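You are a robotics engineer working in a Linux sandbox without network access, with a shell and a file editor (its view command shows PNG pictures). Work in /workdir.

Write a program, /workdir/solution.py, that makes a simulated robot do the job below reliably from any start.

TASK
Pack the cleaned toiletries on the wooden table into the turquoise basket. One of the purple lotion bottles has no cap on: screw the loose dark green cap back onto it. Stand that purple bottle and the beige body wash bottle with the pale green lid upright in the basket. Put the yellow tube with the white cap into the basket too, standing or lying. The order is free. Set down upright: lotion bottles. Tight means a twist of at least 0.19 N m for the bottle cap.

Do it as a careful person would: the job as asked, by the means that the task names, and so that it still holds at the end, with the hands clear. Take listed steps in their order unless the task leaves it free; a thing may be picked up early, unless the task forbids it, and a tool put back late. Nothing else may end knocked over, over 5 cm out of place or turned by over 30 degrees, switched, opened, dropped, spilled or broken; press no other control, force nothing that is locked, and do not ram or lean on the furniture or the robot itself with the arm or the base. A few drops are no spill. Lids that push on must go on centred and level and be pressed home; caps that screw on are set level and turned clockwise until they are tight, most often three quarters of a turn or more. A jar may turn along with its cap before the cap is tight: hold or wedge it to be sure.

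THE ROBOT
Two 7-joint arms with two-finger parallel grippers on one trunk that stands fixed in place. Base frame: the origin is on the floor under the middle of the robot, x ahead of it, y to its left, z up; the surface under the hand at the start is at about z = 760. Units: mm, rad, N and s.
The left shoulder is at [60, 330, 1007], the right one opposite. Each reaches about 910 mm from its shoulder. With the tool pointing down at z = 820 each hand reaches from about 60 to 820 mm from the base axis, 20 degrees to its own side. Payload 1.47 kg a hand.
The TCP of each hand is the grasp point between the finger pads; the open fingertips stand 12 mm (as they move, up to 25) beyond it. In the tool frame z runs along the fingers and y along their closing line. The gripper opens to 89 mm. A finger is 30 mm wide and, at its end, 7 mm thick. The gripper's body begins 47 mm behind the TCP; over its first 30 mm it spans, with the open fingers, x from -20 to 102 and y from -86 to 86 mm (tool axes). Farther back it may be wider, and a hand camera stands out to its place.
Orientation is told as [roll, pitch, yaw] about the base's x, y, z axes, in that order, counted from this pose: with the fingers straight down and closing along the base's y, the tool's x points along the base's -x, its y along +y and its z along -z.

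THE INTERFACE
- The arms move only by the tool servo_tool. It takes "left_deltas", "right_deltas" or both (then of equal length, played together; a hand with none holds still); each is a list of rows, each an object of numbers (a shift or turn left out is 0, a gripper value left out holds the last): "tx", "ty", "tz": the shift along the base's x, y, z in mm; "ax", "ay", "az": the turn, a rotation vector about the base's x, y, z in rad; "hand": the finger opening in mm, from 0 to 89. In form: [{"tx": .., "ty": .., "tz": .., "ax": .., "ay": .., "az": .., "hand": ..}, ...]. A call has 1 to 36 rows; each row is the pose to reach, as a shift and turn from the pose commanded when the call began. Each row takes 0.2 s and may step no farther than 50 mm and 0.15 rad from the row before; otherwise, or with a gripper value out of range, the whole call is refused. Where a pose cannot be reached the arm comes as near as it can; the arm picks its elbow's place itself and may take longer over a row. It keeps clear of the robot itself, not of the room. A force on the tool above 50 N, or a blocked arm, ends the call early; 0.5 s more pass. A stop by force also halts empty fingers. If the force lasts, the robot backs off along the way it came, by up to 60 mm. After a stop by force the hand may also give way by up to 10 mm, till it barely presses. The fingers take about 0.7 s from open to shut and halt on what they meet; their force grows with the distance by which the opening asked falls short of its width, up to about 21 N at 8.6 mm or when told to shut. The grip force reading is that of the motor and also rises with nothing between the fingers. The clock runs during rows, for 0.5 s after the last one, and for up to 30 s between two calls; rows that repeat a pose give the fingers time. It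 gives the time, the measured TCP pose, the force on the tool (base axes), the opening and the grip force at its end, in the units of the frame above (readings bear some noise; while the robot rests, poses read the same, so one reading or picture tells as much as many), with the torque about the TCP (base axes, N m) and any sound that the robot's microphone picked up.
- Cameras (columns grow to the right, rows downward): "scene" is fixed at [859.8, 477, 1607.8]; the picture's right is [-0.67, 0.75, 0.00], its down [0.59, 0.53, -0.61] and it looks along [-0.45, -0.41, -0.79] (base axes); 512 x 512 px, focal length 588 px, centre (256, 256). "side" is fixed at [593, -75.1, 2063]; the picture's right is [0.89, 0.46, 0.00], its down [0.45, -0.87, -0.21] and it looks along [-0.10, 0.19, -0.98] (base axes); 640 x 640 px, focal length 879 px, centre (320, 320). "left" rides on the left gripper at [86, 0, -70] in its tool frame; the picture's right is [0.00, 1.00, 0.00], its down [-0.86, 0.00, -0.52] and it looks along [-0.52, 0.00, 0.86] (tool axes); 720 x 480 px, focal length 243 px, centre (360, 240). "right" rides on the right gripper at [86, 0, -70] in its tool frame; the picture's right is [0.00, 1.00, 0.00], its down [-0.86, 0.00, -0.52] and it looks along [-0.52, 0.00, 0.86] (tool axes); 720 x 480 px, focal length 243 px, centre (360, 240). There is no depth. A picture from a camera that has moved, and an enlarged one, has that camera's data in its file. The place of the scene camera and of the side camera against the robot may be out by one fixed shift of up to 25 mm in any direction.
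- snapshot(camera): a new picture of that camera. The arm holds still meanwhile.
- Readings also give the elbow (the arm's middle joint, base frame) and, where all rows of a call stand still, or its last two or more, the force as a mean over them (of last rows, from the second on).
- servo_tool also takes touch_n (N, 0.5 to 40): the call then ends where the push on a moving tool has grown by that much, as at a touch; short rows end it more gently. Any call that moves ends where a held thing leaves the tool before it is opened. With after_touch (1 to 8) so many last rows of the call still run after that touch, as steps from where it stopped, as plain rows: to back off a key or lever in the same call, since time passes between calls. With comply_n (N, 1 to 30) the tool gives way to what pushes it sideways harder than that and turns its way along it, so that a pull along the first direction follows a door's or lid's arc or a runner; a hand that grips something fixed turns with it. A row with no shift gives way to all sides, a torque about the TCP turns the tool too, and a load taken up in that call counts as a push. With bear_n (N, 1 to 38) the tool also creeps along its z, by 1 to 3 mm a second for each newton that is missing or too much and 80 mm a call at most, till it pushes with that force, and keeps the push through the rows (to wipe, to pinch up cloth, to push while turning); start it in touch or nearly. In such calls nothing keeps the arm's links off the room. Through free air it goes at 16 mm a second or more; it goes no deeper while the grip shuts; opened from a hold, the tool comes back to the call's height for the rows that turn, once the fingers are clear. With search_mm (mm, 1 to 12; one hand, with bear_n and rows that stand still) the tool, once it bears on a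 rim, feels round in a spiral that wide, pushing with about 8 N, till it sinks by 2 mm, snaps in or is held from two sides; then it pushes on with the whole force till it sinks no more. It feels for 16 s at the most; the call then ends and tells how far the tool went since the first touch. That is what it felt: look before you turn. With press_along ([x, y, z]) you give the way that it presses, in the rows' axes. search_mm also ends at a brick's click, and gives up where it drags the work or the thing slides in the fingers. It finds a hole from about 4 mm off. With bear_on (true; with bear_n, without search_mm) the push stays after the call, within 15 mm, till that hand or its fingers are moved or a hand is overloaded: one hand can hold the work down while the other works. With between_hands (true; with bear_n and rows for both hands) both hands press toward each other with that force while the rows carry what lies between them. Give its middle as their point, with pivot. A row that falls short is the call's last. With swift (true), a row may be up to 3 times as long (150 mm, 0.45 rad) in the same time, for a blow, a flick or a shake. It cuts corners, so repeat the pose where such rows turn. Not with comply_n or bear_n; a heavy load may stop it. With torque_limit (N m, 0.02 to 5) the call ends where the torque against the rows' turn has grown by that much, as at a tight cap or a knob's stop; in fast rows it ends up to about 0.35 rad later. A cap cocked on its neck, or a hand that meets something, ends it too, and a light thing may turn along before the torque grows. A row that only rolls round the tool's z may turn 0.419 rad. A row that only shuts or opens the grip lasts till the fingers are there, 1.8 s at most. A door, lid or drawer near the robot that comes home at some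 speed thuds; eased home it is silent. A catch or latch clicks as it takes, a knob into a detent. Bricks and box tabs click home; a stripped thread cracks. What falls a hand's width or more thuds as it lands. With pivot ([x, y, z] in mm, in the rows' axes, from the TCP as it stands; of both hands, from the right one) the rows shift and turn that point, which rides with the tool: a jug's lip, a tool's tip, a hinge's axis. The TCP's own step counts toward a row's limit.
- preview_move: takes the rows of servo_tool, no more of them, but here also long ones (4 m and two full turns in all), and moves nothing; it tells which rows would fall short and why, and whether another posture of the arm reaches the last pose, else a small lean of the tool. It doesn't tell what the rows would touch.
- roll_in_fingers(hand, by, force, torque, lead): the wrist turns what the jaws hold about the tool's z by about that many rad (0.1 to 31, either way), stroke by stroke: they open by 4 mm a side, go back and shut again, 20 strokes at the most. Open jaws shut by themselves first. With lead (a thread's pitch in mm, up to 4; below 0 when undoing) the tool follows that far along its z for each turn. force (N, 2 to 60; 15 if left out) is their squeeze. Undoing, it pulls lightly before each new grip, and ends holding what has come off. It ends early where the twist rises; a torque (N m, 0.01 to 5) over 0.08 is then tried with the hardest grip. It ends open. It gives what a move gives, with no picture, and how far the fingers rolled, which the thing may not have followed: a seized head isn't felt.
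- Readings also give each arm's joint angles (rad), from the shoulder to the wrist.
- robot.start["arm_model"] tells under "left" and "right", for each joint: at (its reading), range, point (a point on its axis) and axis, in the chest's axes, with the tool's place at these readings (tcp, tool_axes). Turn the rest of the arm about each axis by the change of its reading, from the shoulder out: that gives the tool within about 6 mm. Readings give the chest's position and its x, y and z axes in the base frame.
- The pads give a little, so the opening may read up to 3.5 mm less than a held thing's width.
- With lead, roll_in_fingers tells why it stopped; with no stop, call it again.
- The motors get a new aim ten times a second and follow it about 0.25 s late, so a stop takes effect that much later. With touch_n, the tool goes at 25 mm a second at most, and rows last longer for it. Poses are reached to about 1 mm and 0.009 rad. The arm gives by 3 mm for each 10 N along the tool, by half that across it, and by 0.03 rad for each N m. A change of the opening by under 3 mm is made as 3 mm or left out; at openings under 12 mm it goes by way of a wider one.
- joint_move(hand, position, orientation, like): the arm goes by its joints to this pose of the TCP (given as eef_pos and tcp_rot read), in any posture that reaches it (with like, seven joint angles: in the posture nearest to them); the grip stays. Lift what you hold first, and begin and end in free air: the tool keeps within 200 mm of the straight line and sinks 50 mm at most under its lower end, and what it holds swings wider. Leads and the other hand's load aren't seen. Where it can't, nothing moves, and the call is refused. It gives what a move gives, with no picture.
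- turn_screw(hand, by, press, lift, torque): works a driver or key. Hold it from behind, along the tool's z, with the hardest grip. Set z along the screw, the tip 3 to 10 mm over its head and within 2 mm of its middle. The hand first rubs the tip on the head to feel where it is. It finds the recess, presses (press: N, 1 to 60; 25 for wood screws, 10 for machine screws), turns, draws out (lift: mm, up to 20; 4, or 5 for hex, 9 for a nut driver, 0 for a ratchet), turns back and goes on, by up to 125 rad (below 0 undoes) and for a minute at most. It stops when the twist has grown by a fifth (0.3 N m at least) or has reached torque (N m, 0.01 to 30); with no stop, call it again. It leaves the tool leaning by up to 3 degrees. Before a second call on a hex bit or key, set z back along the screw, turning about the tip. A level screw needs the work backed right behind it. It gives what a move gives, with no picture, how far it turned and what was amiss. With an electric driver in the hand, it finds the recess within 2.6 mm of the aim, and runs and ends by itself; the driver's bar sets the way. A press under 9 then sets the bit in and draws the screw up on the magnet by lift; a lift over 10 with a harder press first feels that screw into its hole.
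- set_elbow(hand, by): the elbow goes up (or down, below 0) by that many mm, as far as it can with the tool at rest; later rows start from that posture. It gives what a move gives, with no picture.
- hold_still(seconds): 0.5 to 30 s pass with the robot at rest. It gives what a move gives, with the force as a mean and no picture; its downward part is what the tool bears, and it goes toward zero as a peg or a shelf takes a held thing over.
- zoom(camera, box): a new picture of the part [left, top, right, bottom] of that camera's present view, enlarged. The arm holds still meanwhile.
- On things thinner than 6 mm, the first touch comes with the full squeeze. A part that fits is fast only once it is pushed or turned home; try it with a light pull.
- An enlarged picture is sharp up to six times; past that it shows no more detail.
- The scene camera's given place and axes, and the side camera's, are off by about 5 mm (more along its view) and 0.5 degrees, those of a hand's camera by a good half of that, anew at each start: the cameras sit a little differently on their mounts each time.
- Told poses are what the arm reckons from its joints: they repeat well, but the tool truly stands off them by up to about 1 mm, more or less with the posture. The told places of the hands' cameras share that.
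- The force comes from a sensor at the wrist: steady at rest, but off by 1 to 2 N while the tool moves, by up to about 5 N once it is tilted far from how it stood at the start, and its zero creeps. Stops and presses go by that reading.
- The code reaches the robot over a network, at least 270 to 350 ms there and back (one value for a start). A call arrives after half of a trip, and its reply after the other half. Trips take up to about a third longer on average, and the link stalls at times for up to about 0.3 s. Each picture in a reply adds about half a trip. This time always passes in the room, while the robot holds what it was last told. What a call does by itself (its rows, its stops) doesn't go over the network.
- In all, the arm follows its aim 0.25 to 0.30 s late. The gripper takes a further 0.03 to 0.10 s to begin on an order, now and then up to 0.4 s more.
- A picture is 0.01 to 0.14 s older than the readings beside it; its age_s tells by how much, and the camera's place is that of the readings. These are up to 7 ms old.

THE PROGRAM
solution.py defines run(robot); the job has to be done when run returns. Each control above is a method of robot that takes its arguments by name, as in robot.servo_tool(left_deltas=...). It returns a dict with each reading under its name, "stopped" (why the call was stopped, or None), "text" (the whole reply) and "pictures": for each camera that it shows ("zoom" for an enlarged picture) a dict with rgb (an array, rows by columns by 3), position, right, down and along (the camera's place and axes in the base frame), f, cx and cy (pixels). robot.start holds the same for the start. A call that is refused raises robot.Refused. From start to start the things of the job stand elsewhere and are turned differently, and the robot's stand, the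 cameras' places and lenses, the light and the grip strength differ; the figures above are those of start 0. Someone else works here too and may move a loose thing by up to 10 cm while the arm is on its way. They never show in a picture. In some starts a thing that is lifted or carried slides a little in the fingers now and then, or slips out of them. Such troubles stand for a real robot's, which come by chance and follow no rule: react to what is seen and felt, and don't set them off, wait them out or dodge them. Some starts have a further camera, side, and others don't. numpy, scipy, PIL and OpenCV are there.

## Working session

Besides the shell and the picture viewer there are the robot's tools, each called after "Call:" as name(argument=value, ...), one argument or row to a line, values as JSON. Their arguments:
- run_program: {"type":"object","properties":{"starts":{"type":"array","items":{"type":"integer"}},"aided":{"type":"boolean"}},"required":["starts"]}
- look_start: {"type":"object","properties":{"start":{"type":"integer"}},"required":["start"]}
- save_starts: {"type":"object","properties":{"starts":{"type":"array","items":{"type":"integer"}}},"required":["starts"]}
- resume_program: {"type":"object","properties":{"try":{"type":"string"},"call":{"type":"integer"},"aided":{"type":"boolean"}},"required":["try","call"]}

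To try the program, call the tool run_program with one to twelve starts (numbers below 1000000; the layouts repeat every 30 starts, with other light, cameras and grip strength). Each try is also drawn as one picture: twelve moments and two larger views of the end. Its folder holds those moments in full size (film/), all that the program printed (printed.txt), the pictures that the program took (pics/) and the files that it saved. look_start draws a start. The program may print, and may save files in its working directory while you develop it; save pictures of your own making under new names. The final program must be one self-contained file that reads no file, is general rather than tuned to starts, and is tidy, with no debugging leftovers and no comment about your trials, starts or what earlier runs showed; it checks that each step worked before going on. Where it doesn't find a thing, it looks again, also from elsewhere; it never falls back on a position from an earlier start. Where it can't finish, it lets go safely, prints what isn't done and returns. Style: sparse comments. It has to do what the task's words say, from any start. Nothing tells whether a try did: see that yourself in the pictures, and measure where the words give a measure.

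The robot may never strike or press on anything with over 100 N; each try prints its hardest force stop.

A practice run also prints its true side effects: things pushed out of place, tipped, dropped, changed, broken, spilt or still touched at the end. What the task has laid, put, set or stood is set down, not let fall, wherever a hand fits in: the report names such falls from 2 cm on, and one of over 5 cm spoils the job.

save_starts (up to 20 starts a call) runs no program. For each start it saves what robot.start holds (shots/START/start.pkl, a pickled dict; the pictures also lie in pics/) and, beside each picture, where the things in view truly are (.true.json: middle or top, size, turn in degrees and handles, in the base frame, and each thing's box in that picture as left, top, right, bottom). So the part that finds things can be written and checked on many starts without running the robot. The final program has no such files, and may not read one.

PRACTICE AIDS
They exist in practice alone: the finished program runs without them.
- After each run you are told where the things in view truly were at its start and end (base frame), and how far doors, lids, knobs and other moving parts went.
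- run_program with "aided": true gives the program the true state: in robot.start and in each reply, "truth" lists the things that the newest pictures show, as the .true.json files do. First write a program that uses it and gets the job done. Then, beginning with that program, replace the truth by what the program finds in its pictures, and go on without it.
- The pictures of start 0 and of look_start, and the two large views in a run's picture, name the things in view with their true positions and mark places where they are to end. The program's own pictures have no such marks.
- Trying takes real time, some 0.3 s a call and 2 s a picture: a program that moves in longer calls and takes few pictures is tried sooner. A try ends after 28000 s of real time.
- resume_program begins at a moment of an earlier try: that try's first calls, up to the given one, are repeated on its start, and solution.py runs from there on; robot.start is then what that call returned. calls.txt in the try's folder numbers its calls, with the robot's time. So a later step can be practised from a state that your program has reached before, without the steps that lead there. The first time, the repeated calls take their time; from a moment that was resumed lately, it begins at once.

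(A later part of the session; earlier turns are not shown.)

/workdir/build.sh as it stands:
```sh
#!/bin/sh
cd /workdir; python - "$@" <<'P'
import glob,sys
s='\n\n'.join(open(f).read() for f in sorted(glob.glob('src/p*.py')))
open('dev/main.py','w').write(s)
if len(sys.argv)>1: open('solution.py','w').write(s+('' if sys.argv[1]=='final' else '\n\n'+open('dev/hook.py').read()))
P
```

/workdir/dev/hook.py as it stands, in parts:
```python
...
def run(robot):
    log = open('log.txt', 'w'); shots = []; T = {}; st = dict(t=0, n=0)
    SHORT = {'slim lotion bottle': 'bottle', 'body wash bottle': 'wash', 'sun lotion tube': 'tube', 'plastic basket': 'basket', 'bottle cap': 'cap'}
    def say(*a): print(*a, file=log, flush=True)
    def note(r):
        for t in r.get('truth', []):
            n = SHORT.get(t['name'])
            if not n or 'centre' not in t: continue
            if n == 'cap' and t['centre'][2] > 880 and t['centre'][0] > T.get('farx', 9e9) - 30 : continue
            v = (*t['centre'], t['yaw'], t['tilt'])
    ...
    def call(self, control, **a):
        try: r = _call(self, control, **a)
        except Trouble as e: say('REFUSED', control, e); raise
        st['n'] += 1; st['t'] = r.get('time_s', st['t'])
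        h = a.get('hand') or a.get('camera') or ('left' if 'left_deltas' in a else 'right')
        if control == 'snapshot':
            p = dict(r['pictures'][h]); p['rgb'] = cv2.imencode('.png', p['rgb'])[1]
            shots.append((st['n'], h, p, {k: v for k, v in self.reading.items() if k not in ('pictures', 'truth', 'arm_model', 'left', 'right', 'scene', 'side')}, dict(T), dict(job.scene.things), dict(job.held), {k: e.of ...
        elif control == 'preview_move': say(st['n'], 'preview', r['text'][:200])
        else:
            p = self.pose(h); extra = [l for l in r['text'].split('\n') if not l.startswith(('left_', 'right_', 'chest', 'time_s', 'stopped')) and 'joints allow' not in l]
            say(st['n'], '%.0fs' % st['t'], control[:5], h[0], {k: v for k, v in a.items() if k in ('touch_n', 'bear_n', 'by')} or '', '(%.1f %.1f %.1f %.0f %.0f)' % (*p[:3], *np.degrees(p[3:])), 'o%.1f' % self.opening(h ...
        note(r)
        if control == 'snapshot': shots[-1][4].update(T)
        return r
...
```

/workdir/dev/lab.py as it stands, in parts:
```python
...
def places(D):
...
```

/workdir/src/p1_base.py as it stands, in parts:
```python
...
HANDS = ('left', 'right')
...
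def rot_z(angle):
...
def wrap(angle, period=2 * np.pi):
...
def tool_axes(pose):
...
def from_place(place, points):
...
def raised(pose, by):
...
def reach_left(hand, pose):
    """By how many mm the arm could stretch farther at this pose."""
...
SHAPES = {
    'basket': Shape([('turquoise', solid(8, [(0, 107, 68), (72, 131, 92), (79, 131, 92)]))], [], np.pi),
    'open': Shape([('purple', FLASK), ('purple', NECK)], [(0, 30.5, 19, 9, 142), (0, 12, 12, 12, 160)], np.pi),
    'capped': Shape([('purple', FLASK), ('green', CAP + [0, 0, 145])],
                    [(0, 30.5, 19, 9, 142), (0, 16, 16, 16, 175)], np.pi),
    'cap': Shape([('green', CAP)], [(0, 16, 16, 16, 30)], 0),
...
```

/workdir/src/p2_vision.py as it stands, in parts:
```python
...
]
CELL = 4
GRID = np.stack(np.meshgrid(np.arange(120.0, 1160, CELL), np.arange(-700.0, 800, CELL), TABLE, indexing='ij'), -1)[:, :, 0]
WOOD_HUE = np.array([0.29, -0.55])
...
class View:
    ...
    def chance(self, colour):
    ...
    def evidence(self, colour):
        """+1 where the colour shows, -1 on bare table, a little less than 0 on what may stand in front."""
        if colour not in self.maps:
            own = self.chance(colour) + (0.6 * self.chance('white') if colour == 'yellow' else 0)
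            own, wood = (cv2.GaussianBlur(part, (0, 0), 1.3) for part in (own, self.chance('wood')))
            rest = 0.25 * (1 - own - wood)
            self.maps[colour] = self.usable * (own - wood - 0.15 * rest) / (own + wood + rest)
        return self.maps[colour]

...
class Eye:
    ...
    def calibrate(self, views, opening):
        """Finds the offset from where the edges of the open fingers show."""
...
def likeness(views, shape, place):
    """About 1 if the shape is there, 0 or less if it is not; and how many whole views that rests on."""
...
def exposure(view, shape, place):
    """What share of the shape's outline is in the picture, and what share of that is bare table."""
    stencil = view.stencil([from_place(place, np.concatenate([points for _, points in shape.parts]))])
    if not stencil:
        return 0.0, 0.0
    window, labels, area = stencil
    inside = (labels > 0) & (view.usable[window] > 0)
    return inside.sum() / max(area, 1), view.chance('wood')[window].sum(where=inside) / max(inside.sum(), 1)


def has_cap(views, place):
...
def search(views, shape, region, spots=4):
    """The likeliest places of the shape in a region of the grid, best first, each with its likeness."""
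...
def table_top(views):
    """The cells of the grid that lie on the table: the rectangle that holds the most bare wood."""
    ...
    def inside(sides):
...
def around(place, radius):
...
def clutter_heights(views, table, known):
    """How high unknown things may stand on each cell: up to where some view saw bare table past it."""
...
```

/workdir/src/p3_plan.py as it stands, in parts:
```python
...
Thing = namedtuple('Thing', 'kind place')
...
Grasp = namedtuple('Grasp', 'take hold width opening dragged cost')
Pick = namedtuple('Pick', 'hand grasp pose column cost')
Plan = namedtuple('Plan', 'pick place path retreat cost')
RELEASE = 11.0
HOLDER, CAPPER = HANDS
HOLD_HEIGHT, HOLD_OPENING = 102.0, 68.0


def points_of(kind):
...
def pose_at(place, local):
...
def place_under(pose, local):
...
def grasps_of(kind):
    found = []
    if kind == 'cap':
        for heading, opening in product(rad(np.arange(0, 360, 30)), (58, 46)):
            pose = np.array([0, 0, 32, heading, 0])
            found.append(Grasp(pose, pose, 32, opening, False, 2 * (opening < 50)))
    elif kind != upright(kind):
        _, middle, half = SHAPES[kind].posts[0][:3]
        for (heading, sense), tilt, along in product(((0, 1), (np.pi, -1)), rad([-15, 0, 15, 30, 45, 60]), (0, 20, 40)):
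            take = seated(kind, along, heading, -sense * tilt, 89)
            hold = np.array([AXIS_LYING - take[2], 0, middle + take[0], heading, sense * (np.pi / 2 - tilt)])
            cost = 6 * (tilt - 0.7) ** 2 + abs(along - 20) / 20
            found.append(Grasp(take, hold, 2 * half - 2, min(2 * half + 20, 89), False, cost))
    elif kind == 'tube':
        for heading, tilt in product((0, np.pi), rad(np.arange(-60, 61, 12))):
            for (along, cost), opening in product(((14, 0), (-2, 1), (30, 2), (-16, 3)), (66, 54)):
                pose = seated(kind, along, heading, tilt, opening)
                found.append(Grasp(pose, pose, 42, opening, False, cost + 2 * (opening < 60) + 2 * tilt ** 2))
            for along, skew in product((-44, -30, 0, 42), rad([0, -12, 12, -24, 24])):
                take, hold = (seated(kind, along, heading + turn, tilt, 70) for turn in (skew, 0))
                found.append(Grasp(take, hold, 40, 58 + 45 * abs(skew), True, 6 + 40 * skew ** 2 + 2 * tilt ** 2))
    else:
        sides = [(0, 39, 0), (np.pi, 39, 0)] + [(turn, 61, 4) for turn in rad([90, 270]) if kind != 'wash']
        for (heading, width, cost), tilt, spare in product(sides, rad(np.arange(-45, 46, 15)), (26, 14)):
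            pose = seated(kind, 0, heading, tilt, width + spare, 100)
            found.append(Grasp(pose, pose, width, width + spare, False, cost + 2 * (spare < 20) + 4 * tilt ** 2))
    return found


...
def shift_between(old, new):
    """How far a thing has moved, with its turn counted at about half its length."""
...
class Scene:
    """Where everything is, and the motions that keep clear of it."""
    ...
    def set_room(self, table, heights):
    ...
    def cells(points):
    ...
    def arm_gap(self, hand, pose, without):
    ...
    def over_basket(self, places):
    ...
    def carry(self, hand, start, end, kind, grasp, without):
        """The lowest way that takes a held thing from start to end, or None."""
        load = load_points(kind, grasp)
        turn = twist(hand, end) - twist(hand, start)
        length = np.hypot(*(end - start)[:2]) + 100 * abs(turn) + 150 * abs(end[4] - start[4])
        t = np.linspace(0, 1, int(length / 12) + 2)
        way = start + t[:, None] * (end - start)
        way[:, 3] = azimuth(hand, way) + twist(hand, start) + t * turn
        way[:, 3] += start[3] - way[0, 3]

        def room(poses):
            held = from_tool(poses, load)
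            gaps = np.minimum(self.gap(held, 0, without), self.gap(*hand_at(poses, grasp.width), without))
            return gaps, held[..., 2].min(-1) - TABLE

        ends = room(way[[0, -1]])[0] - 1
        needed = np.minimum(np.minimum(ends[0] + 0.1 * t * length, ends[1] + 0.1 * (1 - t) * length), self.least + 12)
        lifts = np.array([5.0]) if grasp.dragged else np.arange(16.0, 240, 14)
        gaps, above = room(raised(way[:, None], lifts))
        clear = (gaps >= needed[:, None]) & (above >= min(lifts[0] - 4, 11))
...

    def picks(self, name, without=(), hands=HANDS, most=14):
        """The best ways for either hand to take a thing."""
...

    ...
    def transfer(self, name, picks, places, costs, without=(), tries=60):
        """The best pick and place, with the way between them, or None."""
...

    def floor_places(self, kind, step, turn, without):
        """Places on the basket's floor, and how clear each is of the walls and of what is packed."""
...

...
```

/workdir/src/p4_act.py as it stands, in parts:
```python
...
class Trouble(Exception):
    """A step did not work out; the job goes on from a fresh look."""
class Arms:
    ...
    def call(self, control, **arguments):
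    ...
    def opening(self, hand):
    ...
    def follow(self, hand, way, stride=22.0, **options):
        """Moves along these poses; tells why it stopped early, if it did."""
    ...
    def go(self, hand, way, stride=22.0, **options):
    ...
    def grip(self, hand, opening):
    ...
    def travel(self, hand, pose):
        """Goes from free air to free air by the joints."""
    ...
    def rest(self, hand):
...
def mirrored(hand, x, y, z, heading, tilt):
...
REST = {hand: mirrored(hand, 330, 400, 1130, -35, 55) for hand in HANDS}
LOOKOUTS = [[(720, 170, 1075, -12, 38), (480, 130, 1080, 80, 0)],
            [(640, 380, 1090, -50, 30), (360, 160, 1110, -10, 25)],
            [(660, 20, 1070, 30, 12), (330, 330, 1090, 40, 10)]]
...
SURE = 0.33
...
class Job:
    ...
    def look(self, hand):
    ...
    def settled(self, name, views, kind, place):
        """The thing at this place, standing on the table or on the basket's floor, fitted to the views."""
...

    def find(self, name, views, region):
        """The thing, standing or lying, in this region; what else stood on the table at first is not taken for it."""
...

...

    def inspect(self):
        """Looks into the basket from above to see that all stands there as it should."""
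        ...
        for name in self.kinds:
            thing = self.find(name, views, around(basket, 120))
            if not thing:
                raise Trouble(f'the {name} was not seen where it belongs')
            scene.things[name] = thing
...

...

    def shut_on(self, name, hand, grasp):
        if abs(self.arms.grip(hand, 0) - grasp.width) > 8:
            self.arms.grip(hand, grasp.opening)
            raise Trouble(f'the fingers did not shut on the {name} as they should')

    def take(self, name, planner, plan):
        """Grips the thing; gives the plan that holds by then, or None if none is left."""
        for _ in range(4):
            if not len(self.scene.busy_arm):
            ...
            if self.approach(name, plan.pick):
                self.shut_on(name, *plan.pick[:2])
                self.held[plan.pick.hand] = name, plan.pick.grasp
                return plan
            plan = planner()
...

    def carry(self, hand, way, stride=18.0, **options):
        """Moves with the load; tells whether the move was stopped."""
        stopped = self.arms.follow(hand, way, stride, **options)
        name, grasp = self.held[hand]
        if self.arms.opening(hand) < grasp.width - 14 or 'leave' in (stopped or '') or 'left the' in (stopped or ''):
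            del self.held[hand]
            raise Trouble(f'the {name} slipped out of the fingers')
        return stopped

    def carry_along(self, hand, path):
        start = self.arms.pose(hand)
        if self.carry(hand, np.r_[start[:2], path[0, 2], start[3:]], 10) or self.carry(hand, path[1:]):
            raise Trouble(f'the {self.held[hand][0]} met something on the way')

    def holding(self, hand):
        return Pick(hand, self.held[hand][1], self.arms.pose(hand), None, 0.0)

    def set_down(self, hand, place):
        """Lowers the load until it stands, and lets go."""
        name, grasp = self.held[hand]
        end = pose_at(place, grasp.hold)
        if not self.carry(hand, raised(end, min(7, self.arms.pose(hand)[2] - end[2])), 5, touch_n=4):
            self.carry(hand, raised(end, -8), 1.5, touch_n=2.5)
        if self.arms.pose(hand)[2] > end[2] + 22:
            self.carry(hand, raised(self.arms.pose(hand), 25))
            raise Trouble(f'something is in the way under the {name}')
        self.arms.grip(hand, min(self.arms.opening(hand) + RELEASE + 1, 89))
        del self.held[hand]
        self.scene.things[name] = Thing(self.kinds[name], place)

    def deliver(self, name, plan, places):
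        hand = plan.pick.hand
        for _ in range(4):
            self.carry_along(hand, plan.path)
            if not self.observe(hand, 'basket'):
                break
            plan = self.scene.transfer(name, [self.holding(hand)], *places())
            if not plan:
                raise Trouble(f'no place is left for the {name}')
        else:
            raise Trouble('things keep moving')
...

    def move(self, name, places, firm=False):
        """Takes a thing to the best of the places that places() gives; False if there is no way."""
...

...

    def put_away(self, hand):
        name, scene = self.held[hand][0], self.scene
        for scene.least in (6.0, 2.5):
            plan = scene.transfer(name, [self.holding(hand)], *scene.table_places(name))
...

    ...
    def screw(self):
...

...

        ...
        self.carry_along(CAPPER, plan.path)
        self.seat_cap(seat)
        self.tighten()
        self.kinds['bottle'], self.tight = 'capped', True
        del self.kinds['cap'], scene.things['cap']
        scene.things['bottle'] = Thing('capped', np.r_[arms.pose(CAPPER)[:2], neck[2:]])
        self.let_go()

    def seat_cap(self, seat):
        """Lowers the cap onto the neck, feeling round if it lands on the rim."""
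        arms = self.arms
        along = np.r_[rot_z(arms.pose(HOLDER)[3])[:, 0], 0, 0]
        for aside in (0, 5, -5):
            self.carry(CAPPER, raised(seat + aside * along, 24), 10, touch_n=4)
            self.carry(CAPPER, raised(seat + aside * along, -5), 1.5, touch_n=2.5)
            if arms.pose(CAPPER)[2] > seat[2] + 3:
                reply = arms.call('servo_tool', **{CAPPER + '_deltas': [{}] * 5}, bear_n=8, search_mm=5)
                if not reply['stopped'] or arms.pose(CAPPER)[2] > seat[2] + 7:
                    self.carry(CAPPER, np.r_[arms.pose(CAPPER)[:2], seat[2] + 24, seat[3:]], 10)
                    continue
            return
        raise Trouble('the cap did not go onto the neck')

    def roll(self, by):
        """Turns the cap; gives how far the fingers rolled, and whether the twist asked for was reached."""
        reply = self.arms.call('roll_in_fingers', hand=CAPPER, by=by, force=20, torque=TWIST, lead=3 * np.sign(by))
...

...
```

View /workdir/view/a.png

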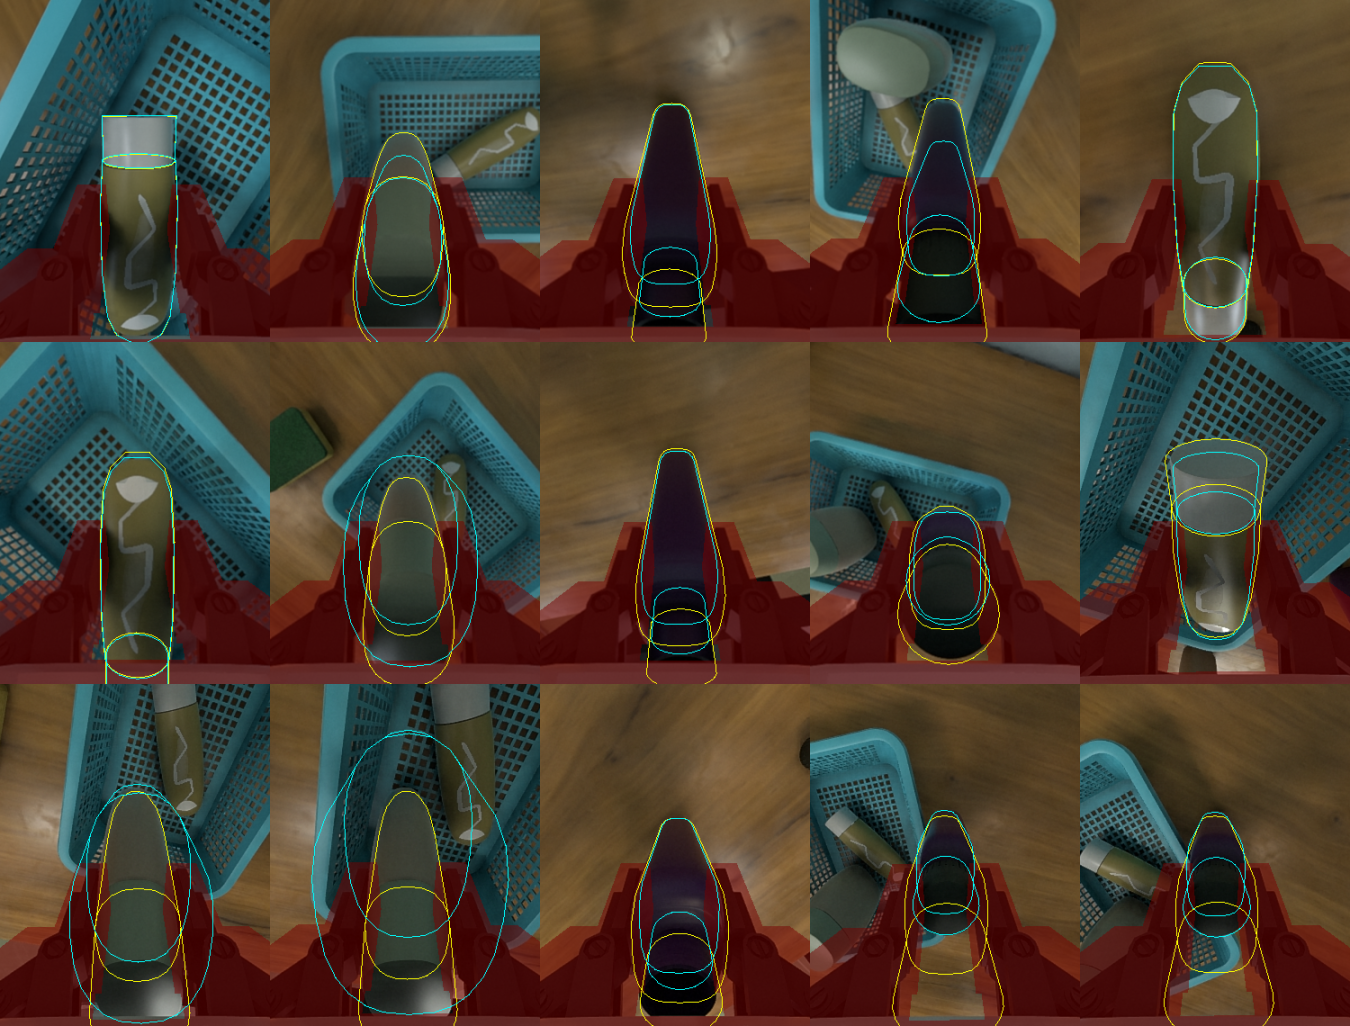

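```bash
cd /workdir && cat > dev/ed.py <<'E'
P1,P2,P3,P4,HK=['/workdir/'+f for f in('src/p1_base.py','src/p2_vision.py','src/p3_plan.py','src/p4_act.py','dev/hook.py')]
def sub(f,a,b):
    s=open(f).read(); assert s.count(a)==1,(f,a,s.count(a)); open(f,'w').write(s.replace(a,b))
def between(f,a,b,new):
    s=open(f).read(); i=s.index(a); j=s.index(b,i) if b else len(s); open(f,'w').write(s[:i]+new+s[j:])
E
python - <<'E'
import sys; sys.path.insert(0,'dev')
from ed import *
sub(P2,"""            own = self.chance(colour) + (0.6 * self.chance('white') if colour == 'yellow' else 0)
""","""            own = self.chance(colour) + (0.6 * self.chance(AKIN[colour]) if colour in AKIN else 0)
""")
sub(P2,"CELL = 4\n","AKIN = {'yellow': 'white', 'beige': 'green'}\nCELL = 4\n")
sub(P2,"""    return inside.sum() / max(area, 1), view.chance('wood')[window].sum(where=inside) / max(inside.sum(), 1)""",
"""    core = ndimage.binary_erosion(inside, iterations=2)
    return inside.sum() / max(area, 1), view.chance('wood')[window].sum(where=core) / max(core.sum(), 1)""")
sub(P3,"""            found.append(Grasp(pose, pose, width, width + spare, False, cost + 2 * (spare < 20) + 4 * tilt ** 2))""",
"""            cost += 2 * (spare < 20) + 2 * tilt ** 2 + max(pose[2] - 110, 0) / 6
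            found.append(Grasp(pose, pose, width, width + spare, False, cost))""")
sub(P3,"RELEASE = 11.0\n","RELEASE = 11.0\n# by how much a thing may slide down in the fingers without the opening telling\nSAG = {'open': 40.0, 'capped': 40.0, 'wash': 40.0, 'tube': 20.0, 'cap': 16.0}\n")
between(P3,"        lifts = np.array([5.0]) if grasp.dragged","    def picks(",'''        lifts = np.array([5.0]) if grasp.dragged else np.arange(20.0, 250, 14)
        gaps, above = room(raised(way[:, None], lifts))
        clear = (gaps >= needed[:, None]) & (above >= min(lifts[0] - 4, 11))
        if not clear.any(1).all():
            return None
        lift = ndimage.maximum_filter1d(lifts[clear.argmax(1)], 5, mode='nearest')
        lift = np.minimum(np.maximum.accumulate(lift), np.maximum.accumulate(lift[::-1])[::-1])
        for share in (1, 0.5) if self.least > 5 else (1, 0.5, 0):
            spare = 0 if grasp.dragged else share * SAG[kind] * np.where(lift > lifts[0], 1, 0.5)
            path = raised(way, lift + spare)
            if reach_left(hand, path).min() >= 3:
                return path if min(self.arm_gap(hand, pose, without) for pose in path[::4]) >= self.least else None
        return None

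''')
sub(P3,"""    def floor_places(""","""    def update(self, name, new):
        \"\"\"Notes a thing's new place; what is in the basket goes along with it.\"\"\"
        if name == 'basket':
            old = self.things[name].place
            turn = wrap(new.place[3] - old[3], np.pi)
            for inner, (kind, place) in self.contents().items():
                self.things[inner] = Thing(kind, np.r_[new.place[:3] + rot_z(turn) @ (place - old)[:3], place[3] + turn])
        self.things[name] = new

    def contents(self):
        return {name: thing for name, thing in self.things.items() if name != 'basket' and self.over_basket(thing.place)}

    def floor_places(""")
between(P4,"    def find(self, name","    def inspect(self)",'''    def find(self, name, views, region, sure=SURE):
        """The thing, standing or lying, in this region; what else stood on the table at first is not taken for it."""
        kind = self.kinds[name]
        strange = np.zeros_like(region) if self.strange is None else self.strange
        found = [(score, stance, place) for stance in (kind, kind + ' lying') if stance in SHAPES
                 for score, place in search(views, SHAPES[stance], region & ~strange)
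                 if score > sure and not strange[Scene.cells(place)] and not (stance == 'open' and has_cap(views, place))]
        return self.settled(name, views, *max(found, key=lambda item: item[0])[1:]) if found else None

    def survey(self):
        """Finds every thing afresh, from more places as long as one is missing."""
        scene, views = self.scene, []
        for hand in HANDS:
            self.arms.rest(hand)
            self.arms.grip(hand, 89)
        for lookouts in LOOKOUTS:
            for hand in HANDS:
                for pose in [mirrored(hand, *lookout) for lookout in lookouts] + [REST[hand]]:
                    self.arms.travel(hand, pose)
                    views.append(self.look(hand))
                self.eyes[hand].calibrate([view for view in views if view.eye is self.eyes[hand]], self.arms.opening(hand))
            table, missing = table_top(views), []
            for name in self.kinds:
                old = scene.things.get(name)
                new = old and self.find(name, views, table & around(old.place, 170)) or self.find(name, views, table)
                if new:
                    scene.update(name, new)
                elif name not in scene.contents():
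                    missing.append(name)
            if not missing:
                break
        scene.things = {name: thing for name, thing in scene.things.items() if name not in missing}
        known = [from_place(thing.place, points_of(thing.kind)) for thing in scene.things.values()]
        scene.set_room(table, clutter_heights(views, table, known))
        if self.strange is None and not missing:
            self.strange = ((scene.heights > 0) | ndimage.maximum_filter(scene.heights > 100, 13)
                            | ~ndimage.binary_erosion(table, iterations=3))

    def observe(self, hand, *watched):
        """Takes a picture and brings the things in it up to date; tells whether any has moved."""
        view, scene, moved = self.look(hand), self.scene, False
        for name in [name for name in self.kinds if name in scene.things and name not in dict(self.held.values())]:
            old = scene.things[name]
            shape = SHAPES[old.kind]
            seen, bare = exposure(view, shape, old.place)
            if seen < 0.4 or (name not in watched and bare < 0.25):
                continue
            new = self.settled(name, [view], *old)
            if likeness([view], shape, new.place)[0] < SURE or exposure(view, shape, new.place)[1] > 0.2:
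                if bare < 0.25:
                    continue
                new = self.find(name, [view], scene.table & around(old.place, 170))
                if not new:
                    raise Trouble(f'the {name} is not where it was')
            distance = np.linalg.norm(view.told - old.place[:3])
            changed = new.kind != old.kind or shift_between(old, new) > max(9 if name == 'basket' else 6, distance / 55)
            if changed or (distance < 450 and name != 'basket'):
                scene.update(name, new)
            moved |= changed
        return moved

''')
sub(P3,"""        if name == 'basket':
            old =""","""        if name == 'basket' and name in self.things:
            old =""")
sub(P4,"""            thing = self.find(name, views, around(basket, 120))
            if not thing:
""","""            thing = self.find(name, views, around(basket, 120), 0.75 * SURE)
            if not thing:
                del scene.things[name]
""")
between(P4,"    def shut_on(","    def take(",'''    def shut_on(self, name, hand, grasp):
        width = self.arms.grip(hand, 0)
        if abs(width - grasp.width) > 8:
            self.arms.grip(hand, grasp.opening)
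            raise Trouble(f'the fingers did not shut on the {name} as they should')
        return grasp._replace(width=width)

''')
sub(P4,"""                self.shut_on(name, *plan.pick[:2])
                self.held[plan.pick.hand] = name, plan.pick.grasp
""","""                self.held[plan.pick.hand] = name, self.shut_on(name, *plan.pick[:2])
""")
between(P4,"    def carry(self, hand, way","    def move(self",'''    def carry(self, hand, way, stride=18.0, **options):
        """Moves with the load; tells whether the move was stopped."""
        stopped = self.arms.follow(hand, way, stride, **options)
        name, grasp = self.held[hand]
        if self.arms.opening(hand) < 12 or 'leave' in (stopped or '') or 'left the' in (stopped or ''):
            del self.held[hand]
            raise Trouble(f'the {name} slipped out of the fingers')
        return stopped

    def carry_along(self, hand, path):
        """Carries the load in short legs, as long as the opening shows that it sits in the fingers as it did."""
        name, grasp = self.held[hand]
        start = self.arms.pose(hand)
        lift = np.linspace(start, np.r_[start[:2], path[0, 2], start[3:]], 2)[1:]
        for leg, stride in [(lift, 10)] + [(path[first:first + 8], 18) for first in range(1, len(path), 8)]:
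            if self.carry(hand, leg, stride):
                raise Trouble(f'the {name} met something on the way')
            self.look(hand)
            if self.arms.opening(hand) < grasp.width - 3 and not grasp.dragged:
                self.held[hand] = name, grasp._replace(width=self.arms.opening(hand), hold=raised(grasp.hold, SAG[self.kinds[name]] / 2))
                raise Trouble(f'the {name} slid in the fingers')

    def holding(self, hand):
        return Pick(hand, self.held[hand][1], self.arms.pose(hand), None, 0.0)

    def set_down(self, hand, place):
        """Lowers the load until it stands, and lets go."""
        name, grasp = self.held[hand]
        end, sag = pose_at(place, grasp.hold), SAG[self.kinds[name]]
        if not self.carry(hand, raised(end, min(sag, self.arms.pose(hand)[2] - end[2])), 5, touch_n=4):
            self.carry(hand, raised(end, -sag), 2, touch_n=2.5)
        if self.arms.pose(hand)[2] > end[2] + sag + 8:
            self.carry(hand, raised(self.arms.pose(hand), 25))
            raise Trouble(f'something is in the way under the {name}')
        self.arms.grip(hand, min(self.arms.opening(hand) + RELEASE + 1, 89))
        del self.held[hand]
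        self.scene.things[name] = Thing(self.kinds[name], place)

    def deliver(self, name, plan, places):
        hand = plan.pick.hand
        for _ in range(3):
            self.carry_along(hand, plan.path)
            if not self.observe(hand, 'basket'):
                break
            plan = self.scene.transfer(name, [self.holding(hand)], *places())
            if not plan:
                raise Trouble(f'no place is left for the {name}')
        else:
            raise Trouble('things keep moving')
        self.set_down(hand, plan.place)
        self.arms.follow(hand, plan.retreat[plan.retreat[:, 2] > self.arms.pose(hand)[2] + 3], 12)
        self.observe(hand, name)

''')
sub(P4,"""        name, scene = self.held[hand][0], self.scene
""","""        (name, grasp), scene = self.held[hand], self.scene
        scene.things[name] = Thing(self.kinds[name], place_under(self.arms.pose(hand), grasp.hold))
""")
between(P4,"    def seat_cap(","    def roll(",'''    def seat_cap(self, seat):
        """Lowers the cap onto the neck, feeling round if it lands on the rim."""
        arms = self.arms
        along = np.r_[rot_z(arms.pose(HOLDER)[3])[:, 0], 0, 0]
        for aside in (0, 5, -5):
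            self.carry(CAPPER, raised(seat + aside * along, 36), 10, touch_n=4)
            self.carry(CAPPER, raised(seat + aside * along, -5), 1.5, touch_n=2.5)
            touched = arms.pose(CAPPER)[2]
            if touched < seat[2] + 9:
                return
            arms.call('servo_tool', **{CAPPER + '_deltas': [{}] * 5}, bear_n=8, search_mm=5)
            if arms.pose(CAPPER)[2] < touched - 7:
                return
            self.carry(CAPPER, np.r_[arms.pose(CAPPER)[:2], seat[2] + 36, seat[3:]], 10)
        raise Trouble('the cap did not go onto the neck')

''')
sub(P4,"""        self.seat_cap(seat)
""","""        self.seat_cap(seat)
        if arms.pose(CAPPER)[2] > seat[2] + 3:
            arms.grip(CAPPER, 46)
            arms.follow(CAPPER, np.r_[arms.pose(CAPPER)[:2], seat[2:]], 3, touch_n=4)
""")
# hook: slides and events
sub(HK,"""        note(r)
        if control == 'snapshot'""","""        before = dict(T); note(r)
        held = dict(job.held) if job else {}
        for n in T:
            if n in before and n not in [x[0] for x in held.values()] and not (n == 'cap' and job.tight) and np.hypot(T[n][0] - before[n][0], T[n][1] - before[n][1]) > 12: say('   EVENT', n, 'moved by %.0f %.0f' % (T[n][0] - before[n][0], T[n][1] - before[n][1]))
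        seen = {SHORT.get(t['name']) for t in r.get('truth', [])}
        for hh, (n, g) in held.items():
            if n not in T or n not in seen: continue
            loc = np.r_[(np.array(T[n][:3]) - self.pose(hh)[:3]) @ tool_axes(self.pose(hh)), T[n][4]]
            ref = inhand.setdefault((hh, n, id(g.take)), [loc, loc])
            if abs(loc - ref[1])[:3].max() > 2.5 or abs(loc - ref[1])[3] > 3: say('   SLIDE', n, np.round(loc - ref[0], 1)); ref[1] = loc
        if not held: inhand.clear()
        if control == 'snapshot'""")
sub(HK,"shots = []; T = {};","shots = []; T = {}; inhand = {};")
E
./build.sh dev; python -c "import solution"; cat > dev/sum.sh <<'E'
#!/bin/sh
for d in runs/$1_start*; do echo "== $d $(grep END $d/log.txt) $(grep -o 'rolled: [0-9.]*' $d/log.txt | tr '\n' ' ')"; grep "EVENT\|SLIDE\|TROUBLE\|REFUSED\|heard\|Traceback" $d/log.txt | sed 's/.*\(heard.*\)/\1/' | cut -c1-110 | head -${2:-14} | tr -s ' ' | tr '\n' ';'; echo; done
E
chmod +x dev/sum.sh
```

```text
(no output)
```

Call:
run_program(
  starts=[8,11,13,14,15,16,18,20],
  aided=true,
)

```text
start 8: the program ran to its end; ended at 7 s after 1 calls; force stops 0; side effects: none; picture: runs/010_start8/film.png
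truly, at the start (base frame, mm): slim lotion bottle middle [710.0, 147.0, 840.0], turned 135.0 degrees; basket top [733.0, 362.0, 764.0], turned 1.0 degrees; body wash bottle middle [444.0, 218.0, 821.0], turned -111.0 degrees; sun lotion tube middle [633.0, 95.0, 774.0], turned 164.0 degrees; plastic basket middle [733.0, 362.0, 800.0], turned 1.0 degrees; body wash bottle lid middle [444.0, 218.0, 889.0], turned to -0.0 degrees (shut 0.0, open 150.0); bottle cap middle [540.0, -100.0, 775.0], turned -90.0 degrees; sponge middle [700.0, 570.0, 776.0]; tube cap middle [649.0, 155.0, 780.0], turned 164.0 degrees; nail brush middle [680.0, 690.0, 777.0], turned -15.0 degrees
truly, at the end (base frame, mm): slim lotion bottle middle [710.0, 147.0, 840.0], turned 135.0 degrees; basket top [733.0, 362.0, 764.0], turned 1.0 degrees; body wash bottle middle [444.0, 218.0, 821.0], turned -111.0 degrees; sun lotion tube middle [633.0, 95.0, 774.0], turned 164.0 degrees; plastic basket middle [733.0, 362.0, 800.0], turned 1.0 degrees; body wash bottle lid middle [444.0, 218.0, 889.0], turned to -0.0 degrees (shut 0.0, open 150.0); bottle cap middle [540.0, -100.0, 775.0], turned -90.0 degrees; tube cap middle [649.0, 155.0, 780.0], turned 164.0 degrees
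truly, parts that move: body wash bottle lid turns from 0 (shut) to 150 (open) degrees: -0 at the start, -0 to -0 on the way, -0 at the end
CRASH d n not in [x[0] for x in held.values()] and not (n == 'cap' and job.tight) and np.hypot(T[n][0] - before[n][0], T[n][1] - before[n][1]) > 12: say('   EVENT', n, 'moved by %.0f %.0f' % (T[n][0] - before[n][0], T[n][1] - before[n][1]))
                                                                                                              ~~~~^^^
TypeError: 'float' object is not subscriptable

start 11: the program ran to its end; ended at 12 s after 4 calls; force stops 0; side effects: none; picture: runs/010_start11/film.png
truly, at the start (base frame, mm): slim lotion bottle middle [710.0, -53.0, 840.0], turned -30.0 degrees; basket top [771.0, 377.0, 764.0], turned 157.0 degrees; body wash bottle middle [462.0, 21.0, 821.0], turned -68.0 degrees; sun lotion tube middle [967.0, 151.0, 774.0], turned 98.0 degrees; plastic basket middle [771.0, 377.0, 800.0], turned 157.0 degrees; body wash bottle lid middle [462.0, 21.0, 889.0], turned to -0.0 degrees (shut 0.0, open 150.0); wipes pack flap middle [627.0, -353.0, 797.0], turned to -0.0 degrees (shut 0.0, open 176.0); wet wipe middle [628.0, -358.0, 783.0], its own corners [[708.0, -292.0, 783.0], [530.0, -322.0, 783.0], [537.0, -359.0, 784.0], [714.0, -329.0, 784.0]], 66% lying open; wipes pack middle [627.0, -354.0, 778.0], turned -170.0 degrees
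truly, at the end (base frame, mm): slim lotion bottle middle [710.0, -53.0, 840.0], turned -30.0 degrees; basket top [771.0, 377.0, 764.0], turned 157.0 degrees; body wash bottle middle [462.0, 21.0, 821.0], turned -68.0 degrees; sun lotion tube middle [967.0, 151.0, 774.0], turned 98.0 degrees; plastic basket middle [771.0, 377.0, 800.0], turned 157.0 degrees; body wash bottle lid middle [462.0, 21.0, 889.0], turned to -0.0 degrees (shut 0.0, open 150.0); bottle cap middle [1051.0, 38.0, 924.0], turned -87.0 degrees; bottle cap middle [590.0, -100.0, 775.0], turned -90.0 degrees; tube cap middle [1028.0, 160.0, 780.0], turned 98.0 degrees; tube cap middle [1029.0, 122.0, 781.0], turned -97.0 degrees; wide lotion bottle middle [1051.0, 38.0, 842.0], turned -87.0 degrees; shampoo bottle lid middle [1053.0, -66.0, 915.0], turned to -0.0 degrees (shut 0.0, open 150.0); wipes pack flap middle [627.0, -353.0, 797.0], turned to -0.0 degrees (shut 0.0, open 176.0)
truly, parts that move: body wash bottle lid turns from 0 (shut) to 150 (open) degrees: -0 at the start, -0 to -0 on the way, -0 at the end; wipes pack flap turns from 0 (shut) to 176 (open) degrees: -0 at the start, -0 to -0 on the way, -0 at the end; shampoo bottle lid turns from 0 (shut) to 150 (open) degrees: -0 at the start, -0 to -0 on the way, -0 at the end
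CRASH d n not in [x[0] for x in held.values()] and not (n == 'cap' and job.tight) and np.hypot(T[n][0] - before[n][0], T[n][1] - before[n][1]) > 12: say('   EVENT', n, 'moved by %.0f %.0f' % (T[n][0] - before[n][0], T[n][1] - before[n][1]))
                                                                                                              ~~~~^^^
TypeError: 'float' object is not subscriptable

start 13: the program ran to its end; ended at 3 s after 1 calls; force stops 0; side effects: none; picture: runs/010_start13/film.png
truly, at the start (base frame, mm): slim lotion bottle middle [857.0, -168.0, 840.0], turned 65.0 degrees; basket top [746.0, 186.0, 764.0], turned -152.0 degrees; body wash bottle middle [502.0, -107.0, 821.0], turned 66.0 degrees; sun lotion tube middle [807.0, -156.0, 774.0], turned 146.0 degrees; plastic basket middle [746.0, 186.0, 800.0], turned -152.0 degrees; body wash bottle lid middle [502.0, -107.0, 889.0], turned to -0.0 degrees (shut 0.0, open 150.0); bottle cap middle [590.0, -150.0, 775.0], turned -90.0 degrees; wipes pack flap middle [627.0, -403.0, 797.0], turned to -0.0 degrees (shut 0.0, open 176.0); wet wipe middle [628.0, -408.0, 783.0], its own corners [[708.0, -342.0, 783.0], [530.0, -372.0, 783.0], [537.0, -409.0, 784.0], [714.0, -379.0, 784.0]], 66% lying open; wipes pack middle [627.0, -404.0, 778.0], turned -170.0 degrees
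truly, at the end (base frame, mm): slim lotion bottle middle [857.0, -168.0, 840.0], turned 65.0 degrees; basket top [746.0, 186.0, 764.0], turned -152.0 degrees; body wash bottle middle [502.0, -107.0, 821.0], turned 66.0 degrees; sun lotion tube middle [807.0, -156.0, 774.0], turned 146.0 degrees; plastic basket middle [746.0, 186.0, 800.0], turned -152.0 degrees; body wash bottle lid middle [502.0, -107.0, 889.0], turned to -0.0 degrees (shut 0.0, open 150.0); bottle cap middle [590.0, -150.0, 775.0], turned -90.0 degrees; wipes pack flap middle [627.0, -403.0, 797.0], turned to -0.0 degrees (shut 0.0, open 176.0); wet wipe middle [628.0, -408.0, 783.0], its own corners [[708.0, -342.0, 783.0], [530.0, -372.0, 783.0], [537.0, -409.0, 784.0], [714.0, -379.0, 784.0]], 66% lying open; wipes pack middle [627.0, -404.0, 778.0], turned -170.0 degrees
truly, parts that move: body wash bottle lid turns from 0 (shut) to 150 (open) degrees: -0 at the start, -0 to -0 on the way, -0 at the end; wipes pack flap turns from 0 (shut) to 176 (open) degrees: -0 at the start, -0 to -0 on the way, -0 at the end
CRASH d n not in [x[0] for x in held.values()] and not (n == 'cap' and job.tight) and np.hypot(T[n][0] - before[n][0], T[n][1] - before[n][1]) > 12: say('   EVENT', n, 'moved by %.0f %.0f' % (T[n][0] - before[n][0], T[n][1] - before[n][1]))
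                                                                                                              ~~~~^^^
TypeError: 'float' object is not subscriptable

start 14: the program ran to its end; ended at 17 s after 6 calls; force stops 0; side effects: none; picture: runs/010_start14/film.png
truly, at the start (base frame, mm): slim lotion bottle middle [736.0, -222.0, 840.0], turned 159.0 degrees; basket top [686.0, 276.0, 764.0], turned -56.0 degrees; body wash bottle middle [543.0, -206.0, 821.0], turned -4.0 degrees; sun lotion tube middle [569.0, -158.0, 774.0], turned -82.0 degrees; plastic basket middle [686.0, 276.0, 800.0], turned -56.0 degrees; wipes pack flap middle [527.0, -403.0, 797.0], turned to -0.0 degrees (shut 0.0, open 176.0); wet wipe middle [528.0, -408.0, 783.0], its own corners [[608.0, -342.0, 783.0], [430.0, -372.0, 783.0], [437.0, -409.0, 784.0], [614.0, -379.0, 784.0]], 66% lying open; wipes pack middle [527.0, -404.0, 778.0], turned -170.0 degrees
truly, at the end (base frame, mm): slim lotion bottle middle [736.0, -222.0, 840.0], turned 159.0 degrees; basket top [686.0, 276.0, 764.0], turned -56.0 degrees; body wash bottle middle [543.0, -206.0, 821.0], turned -4.0 degrees; sun lotion tube middle [569.0, -158.0, 774.0], turned -82.0 degrees; plastic basket middle [686.0, 276.0, 800.0], turned -56.0 degrees; body wash bottle lid middle [543.0, -206.0, 889.0], turned to -0.0 degrees (shut 0.0, open 150.0); wipes pack flap middle [527.0, -403.0, 797.0], turned to -0.0 degrees (shut 0.0, open 176.0); wet wipe middle [528.0, -408.0, 783.0], its own corners [[608.0, -342.0, 783.0], [430.0, -372.0, 783.0], [437.0, -409.0, 784.0], [614.0, -379.0, 784.0]], 66% lying open; wipes pack middle [527.0, -404.0, 778.0], turned -170.0 degrees; bottle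 cap middle [478.0, -152.0, 775.0], turned -97.0 degrees; tube cap middle [508.0, -168.0, 780.0], turned -82.0 degrees
truly, parts that move: wipes pack flap turns from 0 (shut) to 176 (open) degrees: -0 at the start, -0 to -0 on the way, -0 at the end; body wash bottle lid turns from 0 (shut) to 150 (open) degrees: -0 at the start, -0 to -0 on the way, -0 at the end; shampoo bottle lid turns from 0 (shut) to 150 (open) degrees: -0 at the start, -0 to -0 on the way, -0 at the end
CRASH d n not in [x[0] for x in held.values()] and not (n == 'cap' and job.tight) and np.hypot(T[n][0] - before[n][0], T[n][1] - before[n][1]) > 12: say('   EVENT', n, 'moved by %.0f %.0f' % (T[n][0] - before[n][0], T[n][1] - before[n][1]))
                                                                                                              ~~~~^^^
TypeError: 'float' object is not subscriptable

start 15: the program ran to its end; ended at 4 s after 1 calls; force stops 0; side effects: none; picture: runs/010_start15/film.png
truly, at the start (base frame, mm): slim lotion bottle middle [642.0, -163.0, 840.0], turned -96.0 degrees; basket top [708.0, 186.0, 764.0], turned -43.0 degrees; body wash bottle middle [502.0, 115.0, 821.0], turned 114.0 degrees; sun lotion tube middle [749.0, -67.0, 774.0], turned -179.0 degrees; plastic basket middle [708.0, 186.0, 800.0], turned -43.0 degrees; body wash bottle lid middle [502.0, 115.0, 889.0], turned to -0.0 degrees (shut 0.0, open 150.0); bottle cap middle [540.0, -150.0, 775.0], turned -90.0 degrees; wipes pack flap middle [577.0, -403.0, 797.0], turned to -0.0 degrees (shut 0.0, open 176.0); wet wipe middle [578.0, -408.0, 783.0], its own corners [[658.0, -342.0, 783.0], [480.0, -372.0, 783.0], [487.0, -409.0, 784.0], [664.0, -379.0,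 784.0]], 66% lying open; wipes pack middle [577.0, -404.0, 778.0], turned -170.0 degrees
truly, at the end (base frame, mm): slim lotion bottle middle [642.0, -163.0, 840.0], turned -96.0 degrees; basket top [708.0, 186.0, 764.0], turned -43.0 degrees; body wash bottle middle [502.0, 115.0, 821.0], turned 114.0 degrees; sun lotion tube middle [749.0, -67.0, 774.0], turned -179.0 degrees; plastic basket middle [708.0, 186.0, 800.0], turned -43.0 degrees; bottle cap middle [540.0, -150.0, 775.0], turned -90.0 degrees; wipes pack flap middle [577.0, -403.0, 797.0], turned to -0.0 degrees (shut 0.0, open 176.0); body wash bottle lid middle [502.0, 115.0, 889.0], turned to -0.0 degrees (shut 0.0, open 150.0); wet wipe middle [578.0, -408.0, 783.0], its own corners [[658.0, -342.0, 783.0], [480.0, -372.0, 783.0], [487.0, -409.0, 784.0], [664.0, -379.0, 784.0]], 66% lying open; wipes pack middle [577.0, -404.0, 778.0], turned -170.0 degrees
truly, parts that move: body wash bottle lid turns from 0 (shut) to 150 (open) degrees: -0 at the start, -0 to -0 on the way, -0 at the end; wipes pack flap turns from 0 (shut) to 176 (open) degrees: -0 at the start, -0 to -0 on the way, -0 at the end
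CRASH d n not in [x[0] for x in held.values()] and not (n == 'cap' and job.tight) and np.hypot(T[n][0] - before[n][0], T[n][1] - before[n][1]) > 12: say('   EVENT', n, 'moved by %.0f %.0f' % (T[n][0] - before[n][0], T[n][1] - before[n][1]))
                                                                                                              ~~~~^^^
TypeError: 'float' object is not subscriptable

start 16: the program ran to its end; ended at 4 s after 1 calls; force stops 0; side effects: none; picture: runs/010_start16/film.png
truly, at the start (base frame, mm): slim lotion bottle middle [713.0, -148.0, 840.0], turned -63.0 degrees; basket top [823.0, 109.0, 764.0], turned -12.0 degrees; body wash bottle middle [414.0, 153.0, 821.0], turned 99.0 degrees; sun lotion tube middle [904.0, -249.0, 774.0], turned 110.0 degrees; plastic basket middle [823.0, 109.0, 800.0], turned -12.0 degrees; body wash bottle lid middle [414.0, 153.0, 889.0], turned to -0.0 degrees (shut 0.0, open 150.0); bottle cap middle [540.0, -200.0, 775.0], turned -90.0 degrees; wipes pack flap middle [577.0, -453.0, 797.0], turned to -0.0 degrees (shut 0.0, open 176.0); wet wipe middle [578.0, -458.0, 783.0], its own corners [[658.0, -392.0, 783.0], [480.0, -422.0, 783.0], [487.0, -459.0, 784.0], [664.0, -429.0, 784.0]], 66% lying open; wipes pack middle [577.0, -454.0, 778.0], turned -170.0 degrees
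truly, at the end (base frame, mm): slim lotion bottle middle [713.0, -148.0, 840.0], turned -63.0 degrees; basket top [823.0, 109.0, 764.0], turned -12.0 degrees; body wash bottle middle [414.0, 153.0, 821.0], turned 99.0 degrees; sun lotion tube middle [904.0, -249.0, 774.0], turned 110.0 degrees; plastic basket middle [823.0, 109.0, 800.0], turned -12.0 degrees; bottle cap middle [540.0, -200.0, 775.0], turned -90.0 degrees; body wash bottle lid middle [414.0, 153.0, 889.0], turned to -0.0 degrees (shut 0.0, open 150.0); wipes pack flap middle [577.0, -453.0, 797.0], turned to -0.0 degrees (shut 0.0, open 176.0); wet wipe middle [578.0, -458.0, 783.0], its own corners [[658.0, -392.0, 783.0], [480.0, -422.0, 783.0], [487.0, -459.0, 784.0], [664.0, -429.0, 784.0]], 66% lying open; wipes pack middle [577.0, -454.0, 778.0], turned -170.0 degrees
truly, parts that move: body wash bottle lid turns from 0 (shut) to 150 (open) degrees: -0 at the start, -0 to -0 on the way, -0 at the end; wipes pack flap turns from 0 (shut) to 176 (open) degrees: -0 at the start, -0 to -0 on the way, -0 at the end
CRASH d n not in [x[0] for x in held.values()] and not (n == 'cap' and job.tight) and np.hypot(T[n][0] - before[n][0], T[n][1] - before[n][1]) > 12: say('   EVENT', n, 'moved by %.0f %.0f' % (T[n][0] - before[n][0], T[n][1] - before[n][1]))
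                                                                                                              ~~~~^^^
TypeError: 'float' object is not subscriptable

start 18: the program ran to its end; ended at 4 s after 1 calls; force stops 0; side effects: none; picture: runs/010_start18/film.png
truly, at the start (base frame, mm): slim lotion bottle middle [762.0, -71.0, 840.0], turned 100.0 degrees; basket top [826.0, 261.0, 764.0], turned -79.0 degrees; body wash bottle middle [574.0, 161.0, 821.0], turned 27.0 degrees; sun lotion tube middle [659.0, -215.0, 774.0], turned -48.0 degrees; plastic basket middle [826.0, 261.0, 800.0], turned -79.0 degrees; body wash bottle lid middle [574.0, 161.0, 889.0], turned to -0.0 degrees (shut 0.0, open 150.0); bottle cap middle [540.0, -150.0, 775.0], turned -90.0 degrees
truly, at the end (base frame, mm): slim lotion bottle middle [762.0, -71.0, 840.0], turned 100.0 degrees; basket top [826.0, 261.0, 764.0], turned -79.0 degrees; body wash bottle middle [574.0, 161.0, 821.0], turned 27.0 degrees; sun lotion tube middle [659.0, -215.0, 774.0], turned -48.0 degrees; plastic basket middle [826.0, 261.0, 800.0], turned -79.0 degrees; bottle cap middle [540.0, -150.0, 775.0], turned -90.0 degrees; body wash bottle lid middle [574.0, 161.0, 889.0], turned to -0.0 degrees (shut 0.0, open 150.0)
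truly, parts that move: body wash bottle lid turns from 0 (shut) to 150 (open) degrees: -0 at the start, -0 to -0 on the way, -0 at the end
CRASH d n not in [x[0] for x in held.values()] and not (n == 'cap' and job.tight) and np.hypot(T[n][0] - before[n][0], T[n][1] - before[n][1]) > 12: say('   EVENT', n, 'moved by %.0f %.0f' % (T[n][0] - before[n][0], T[n][1] - before[n][1]))
                                                                                                              ~~~~^^^
TypeError: 'float' object is not subscriptable

start 20: the program ran to its end; ended at 3 s after 1 calls; force stops 0; side effects: none; picture: runs/010_start20/film.png
truly, at the start (base frame, mm): slim lotion bottle middle [695.0, -152.0, 840.0], turned -59.0 degrees; basket top [665.0, 190.0, 764.0], turned 103.0 degrees; body wash bottle middle [385.0, -126.0, 821.0], turned 93.0 degrees; sun lotion tube middle [796.0, -33.0, 774.0], turned -58.0 degrees; plastic basket middle [665.0, 190.0, 800.0], turned 103.0 degrees; body wash bottle lid middle [385.0, -126.0, 889.0], turned to -0.0 degrees (shut 0.0, open 150.0); bottle cap middle [540.0, -200.0, 775.0], turned -90.0 degrees; wipes pack flap middle [577.0, -453.0, 797.0], turned to -0.0 degrees (shut 0.0, open 176.0); wet wipe middle [578.0, -458.0, 783.0], its own corners [[658.0, -392.0, 783.0], [480.0, -422.0, 783.0], [487.0, -459.0, 784.0], [664.0, -429.0, 784.0]], 66% lying open; wipes pack middle [577.0, -454.0, 778.0], turned -170.0 degrees
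truly, at the end (base frame, mm): slim lotion bottle middle [695.0, -152.0, 840.0], turned -59.0 degrees; basket top [665.0, 190.0, 764.0], turned 103.0 degrees; body wash bottle middle [385.0, -126.0, 821.0], turned 93.0 degrees; sun lotion tube middle [796.0, -33.0, 774.0], turned -58.0 degrees; plastic basket middle [665.0, 190.0, 800.0], turned 103.0 degrees; body wash bottle lid middle [385.0, -126.0, 889.0], turned to -0.0 degrees (shut 0.0, open 150.0); bottle cap middle [540.0, -200.0, 775.0], turned -90.0 degrees; wipes pack flap middle [577.0, -453.0, 797.0], turned to -0.0 degrees (shut 0.0, open 176.0); wet wipe middle [578.0, -458.0, 783.0], its own corners [[658.0, -392.0, 783.0], [480.0, -422.0, 783.0], [487.0, -459.0, 784.0], [664.0, -429.0, 784.0]], 66% lying open; wipes pack middle [577.0, -454.0, 778.0], turned -170.0 degrees
truly, parts that move: body wash bottle lid turns from 0 (shut) to 150 (open) degrees: -0 at the start, -0 to -0 on the way, -0 at the end; wipes pack flap turns from 0 (shut) to 176 (open) degrees: -0 at the start, -0 to -0 on the way, -0 at the end
CRASH d n not in [x[0] for x in held.values()] and not (n == 'cap' and job.tight) and np.hypot(T[n][0] - before[n][0], T[n][1] - before[n][1]) > 12: say('   EVENT', n, 'moved by %.0f %.0f' % (T[n][0] - before[n][0], T[n][1] - before[n][1]))
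                                                                                                              ~~~~^^^
TypeError: 'float' object is not subscriptable
```

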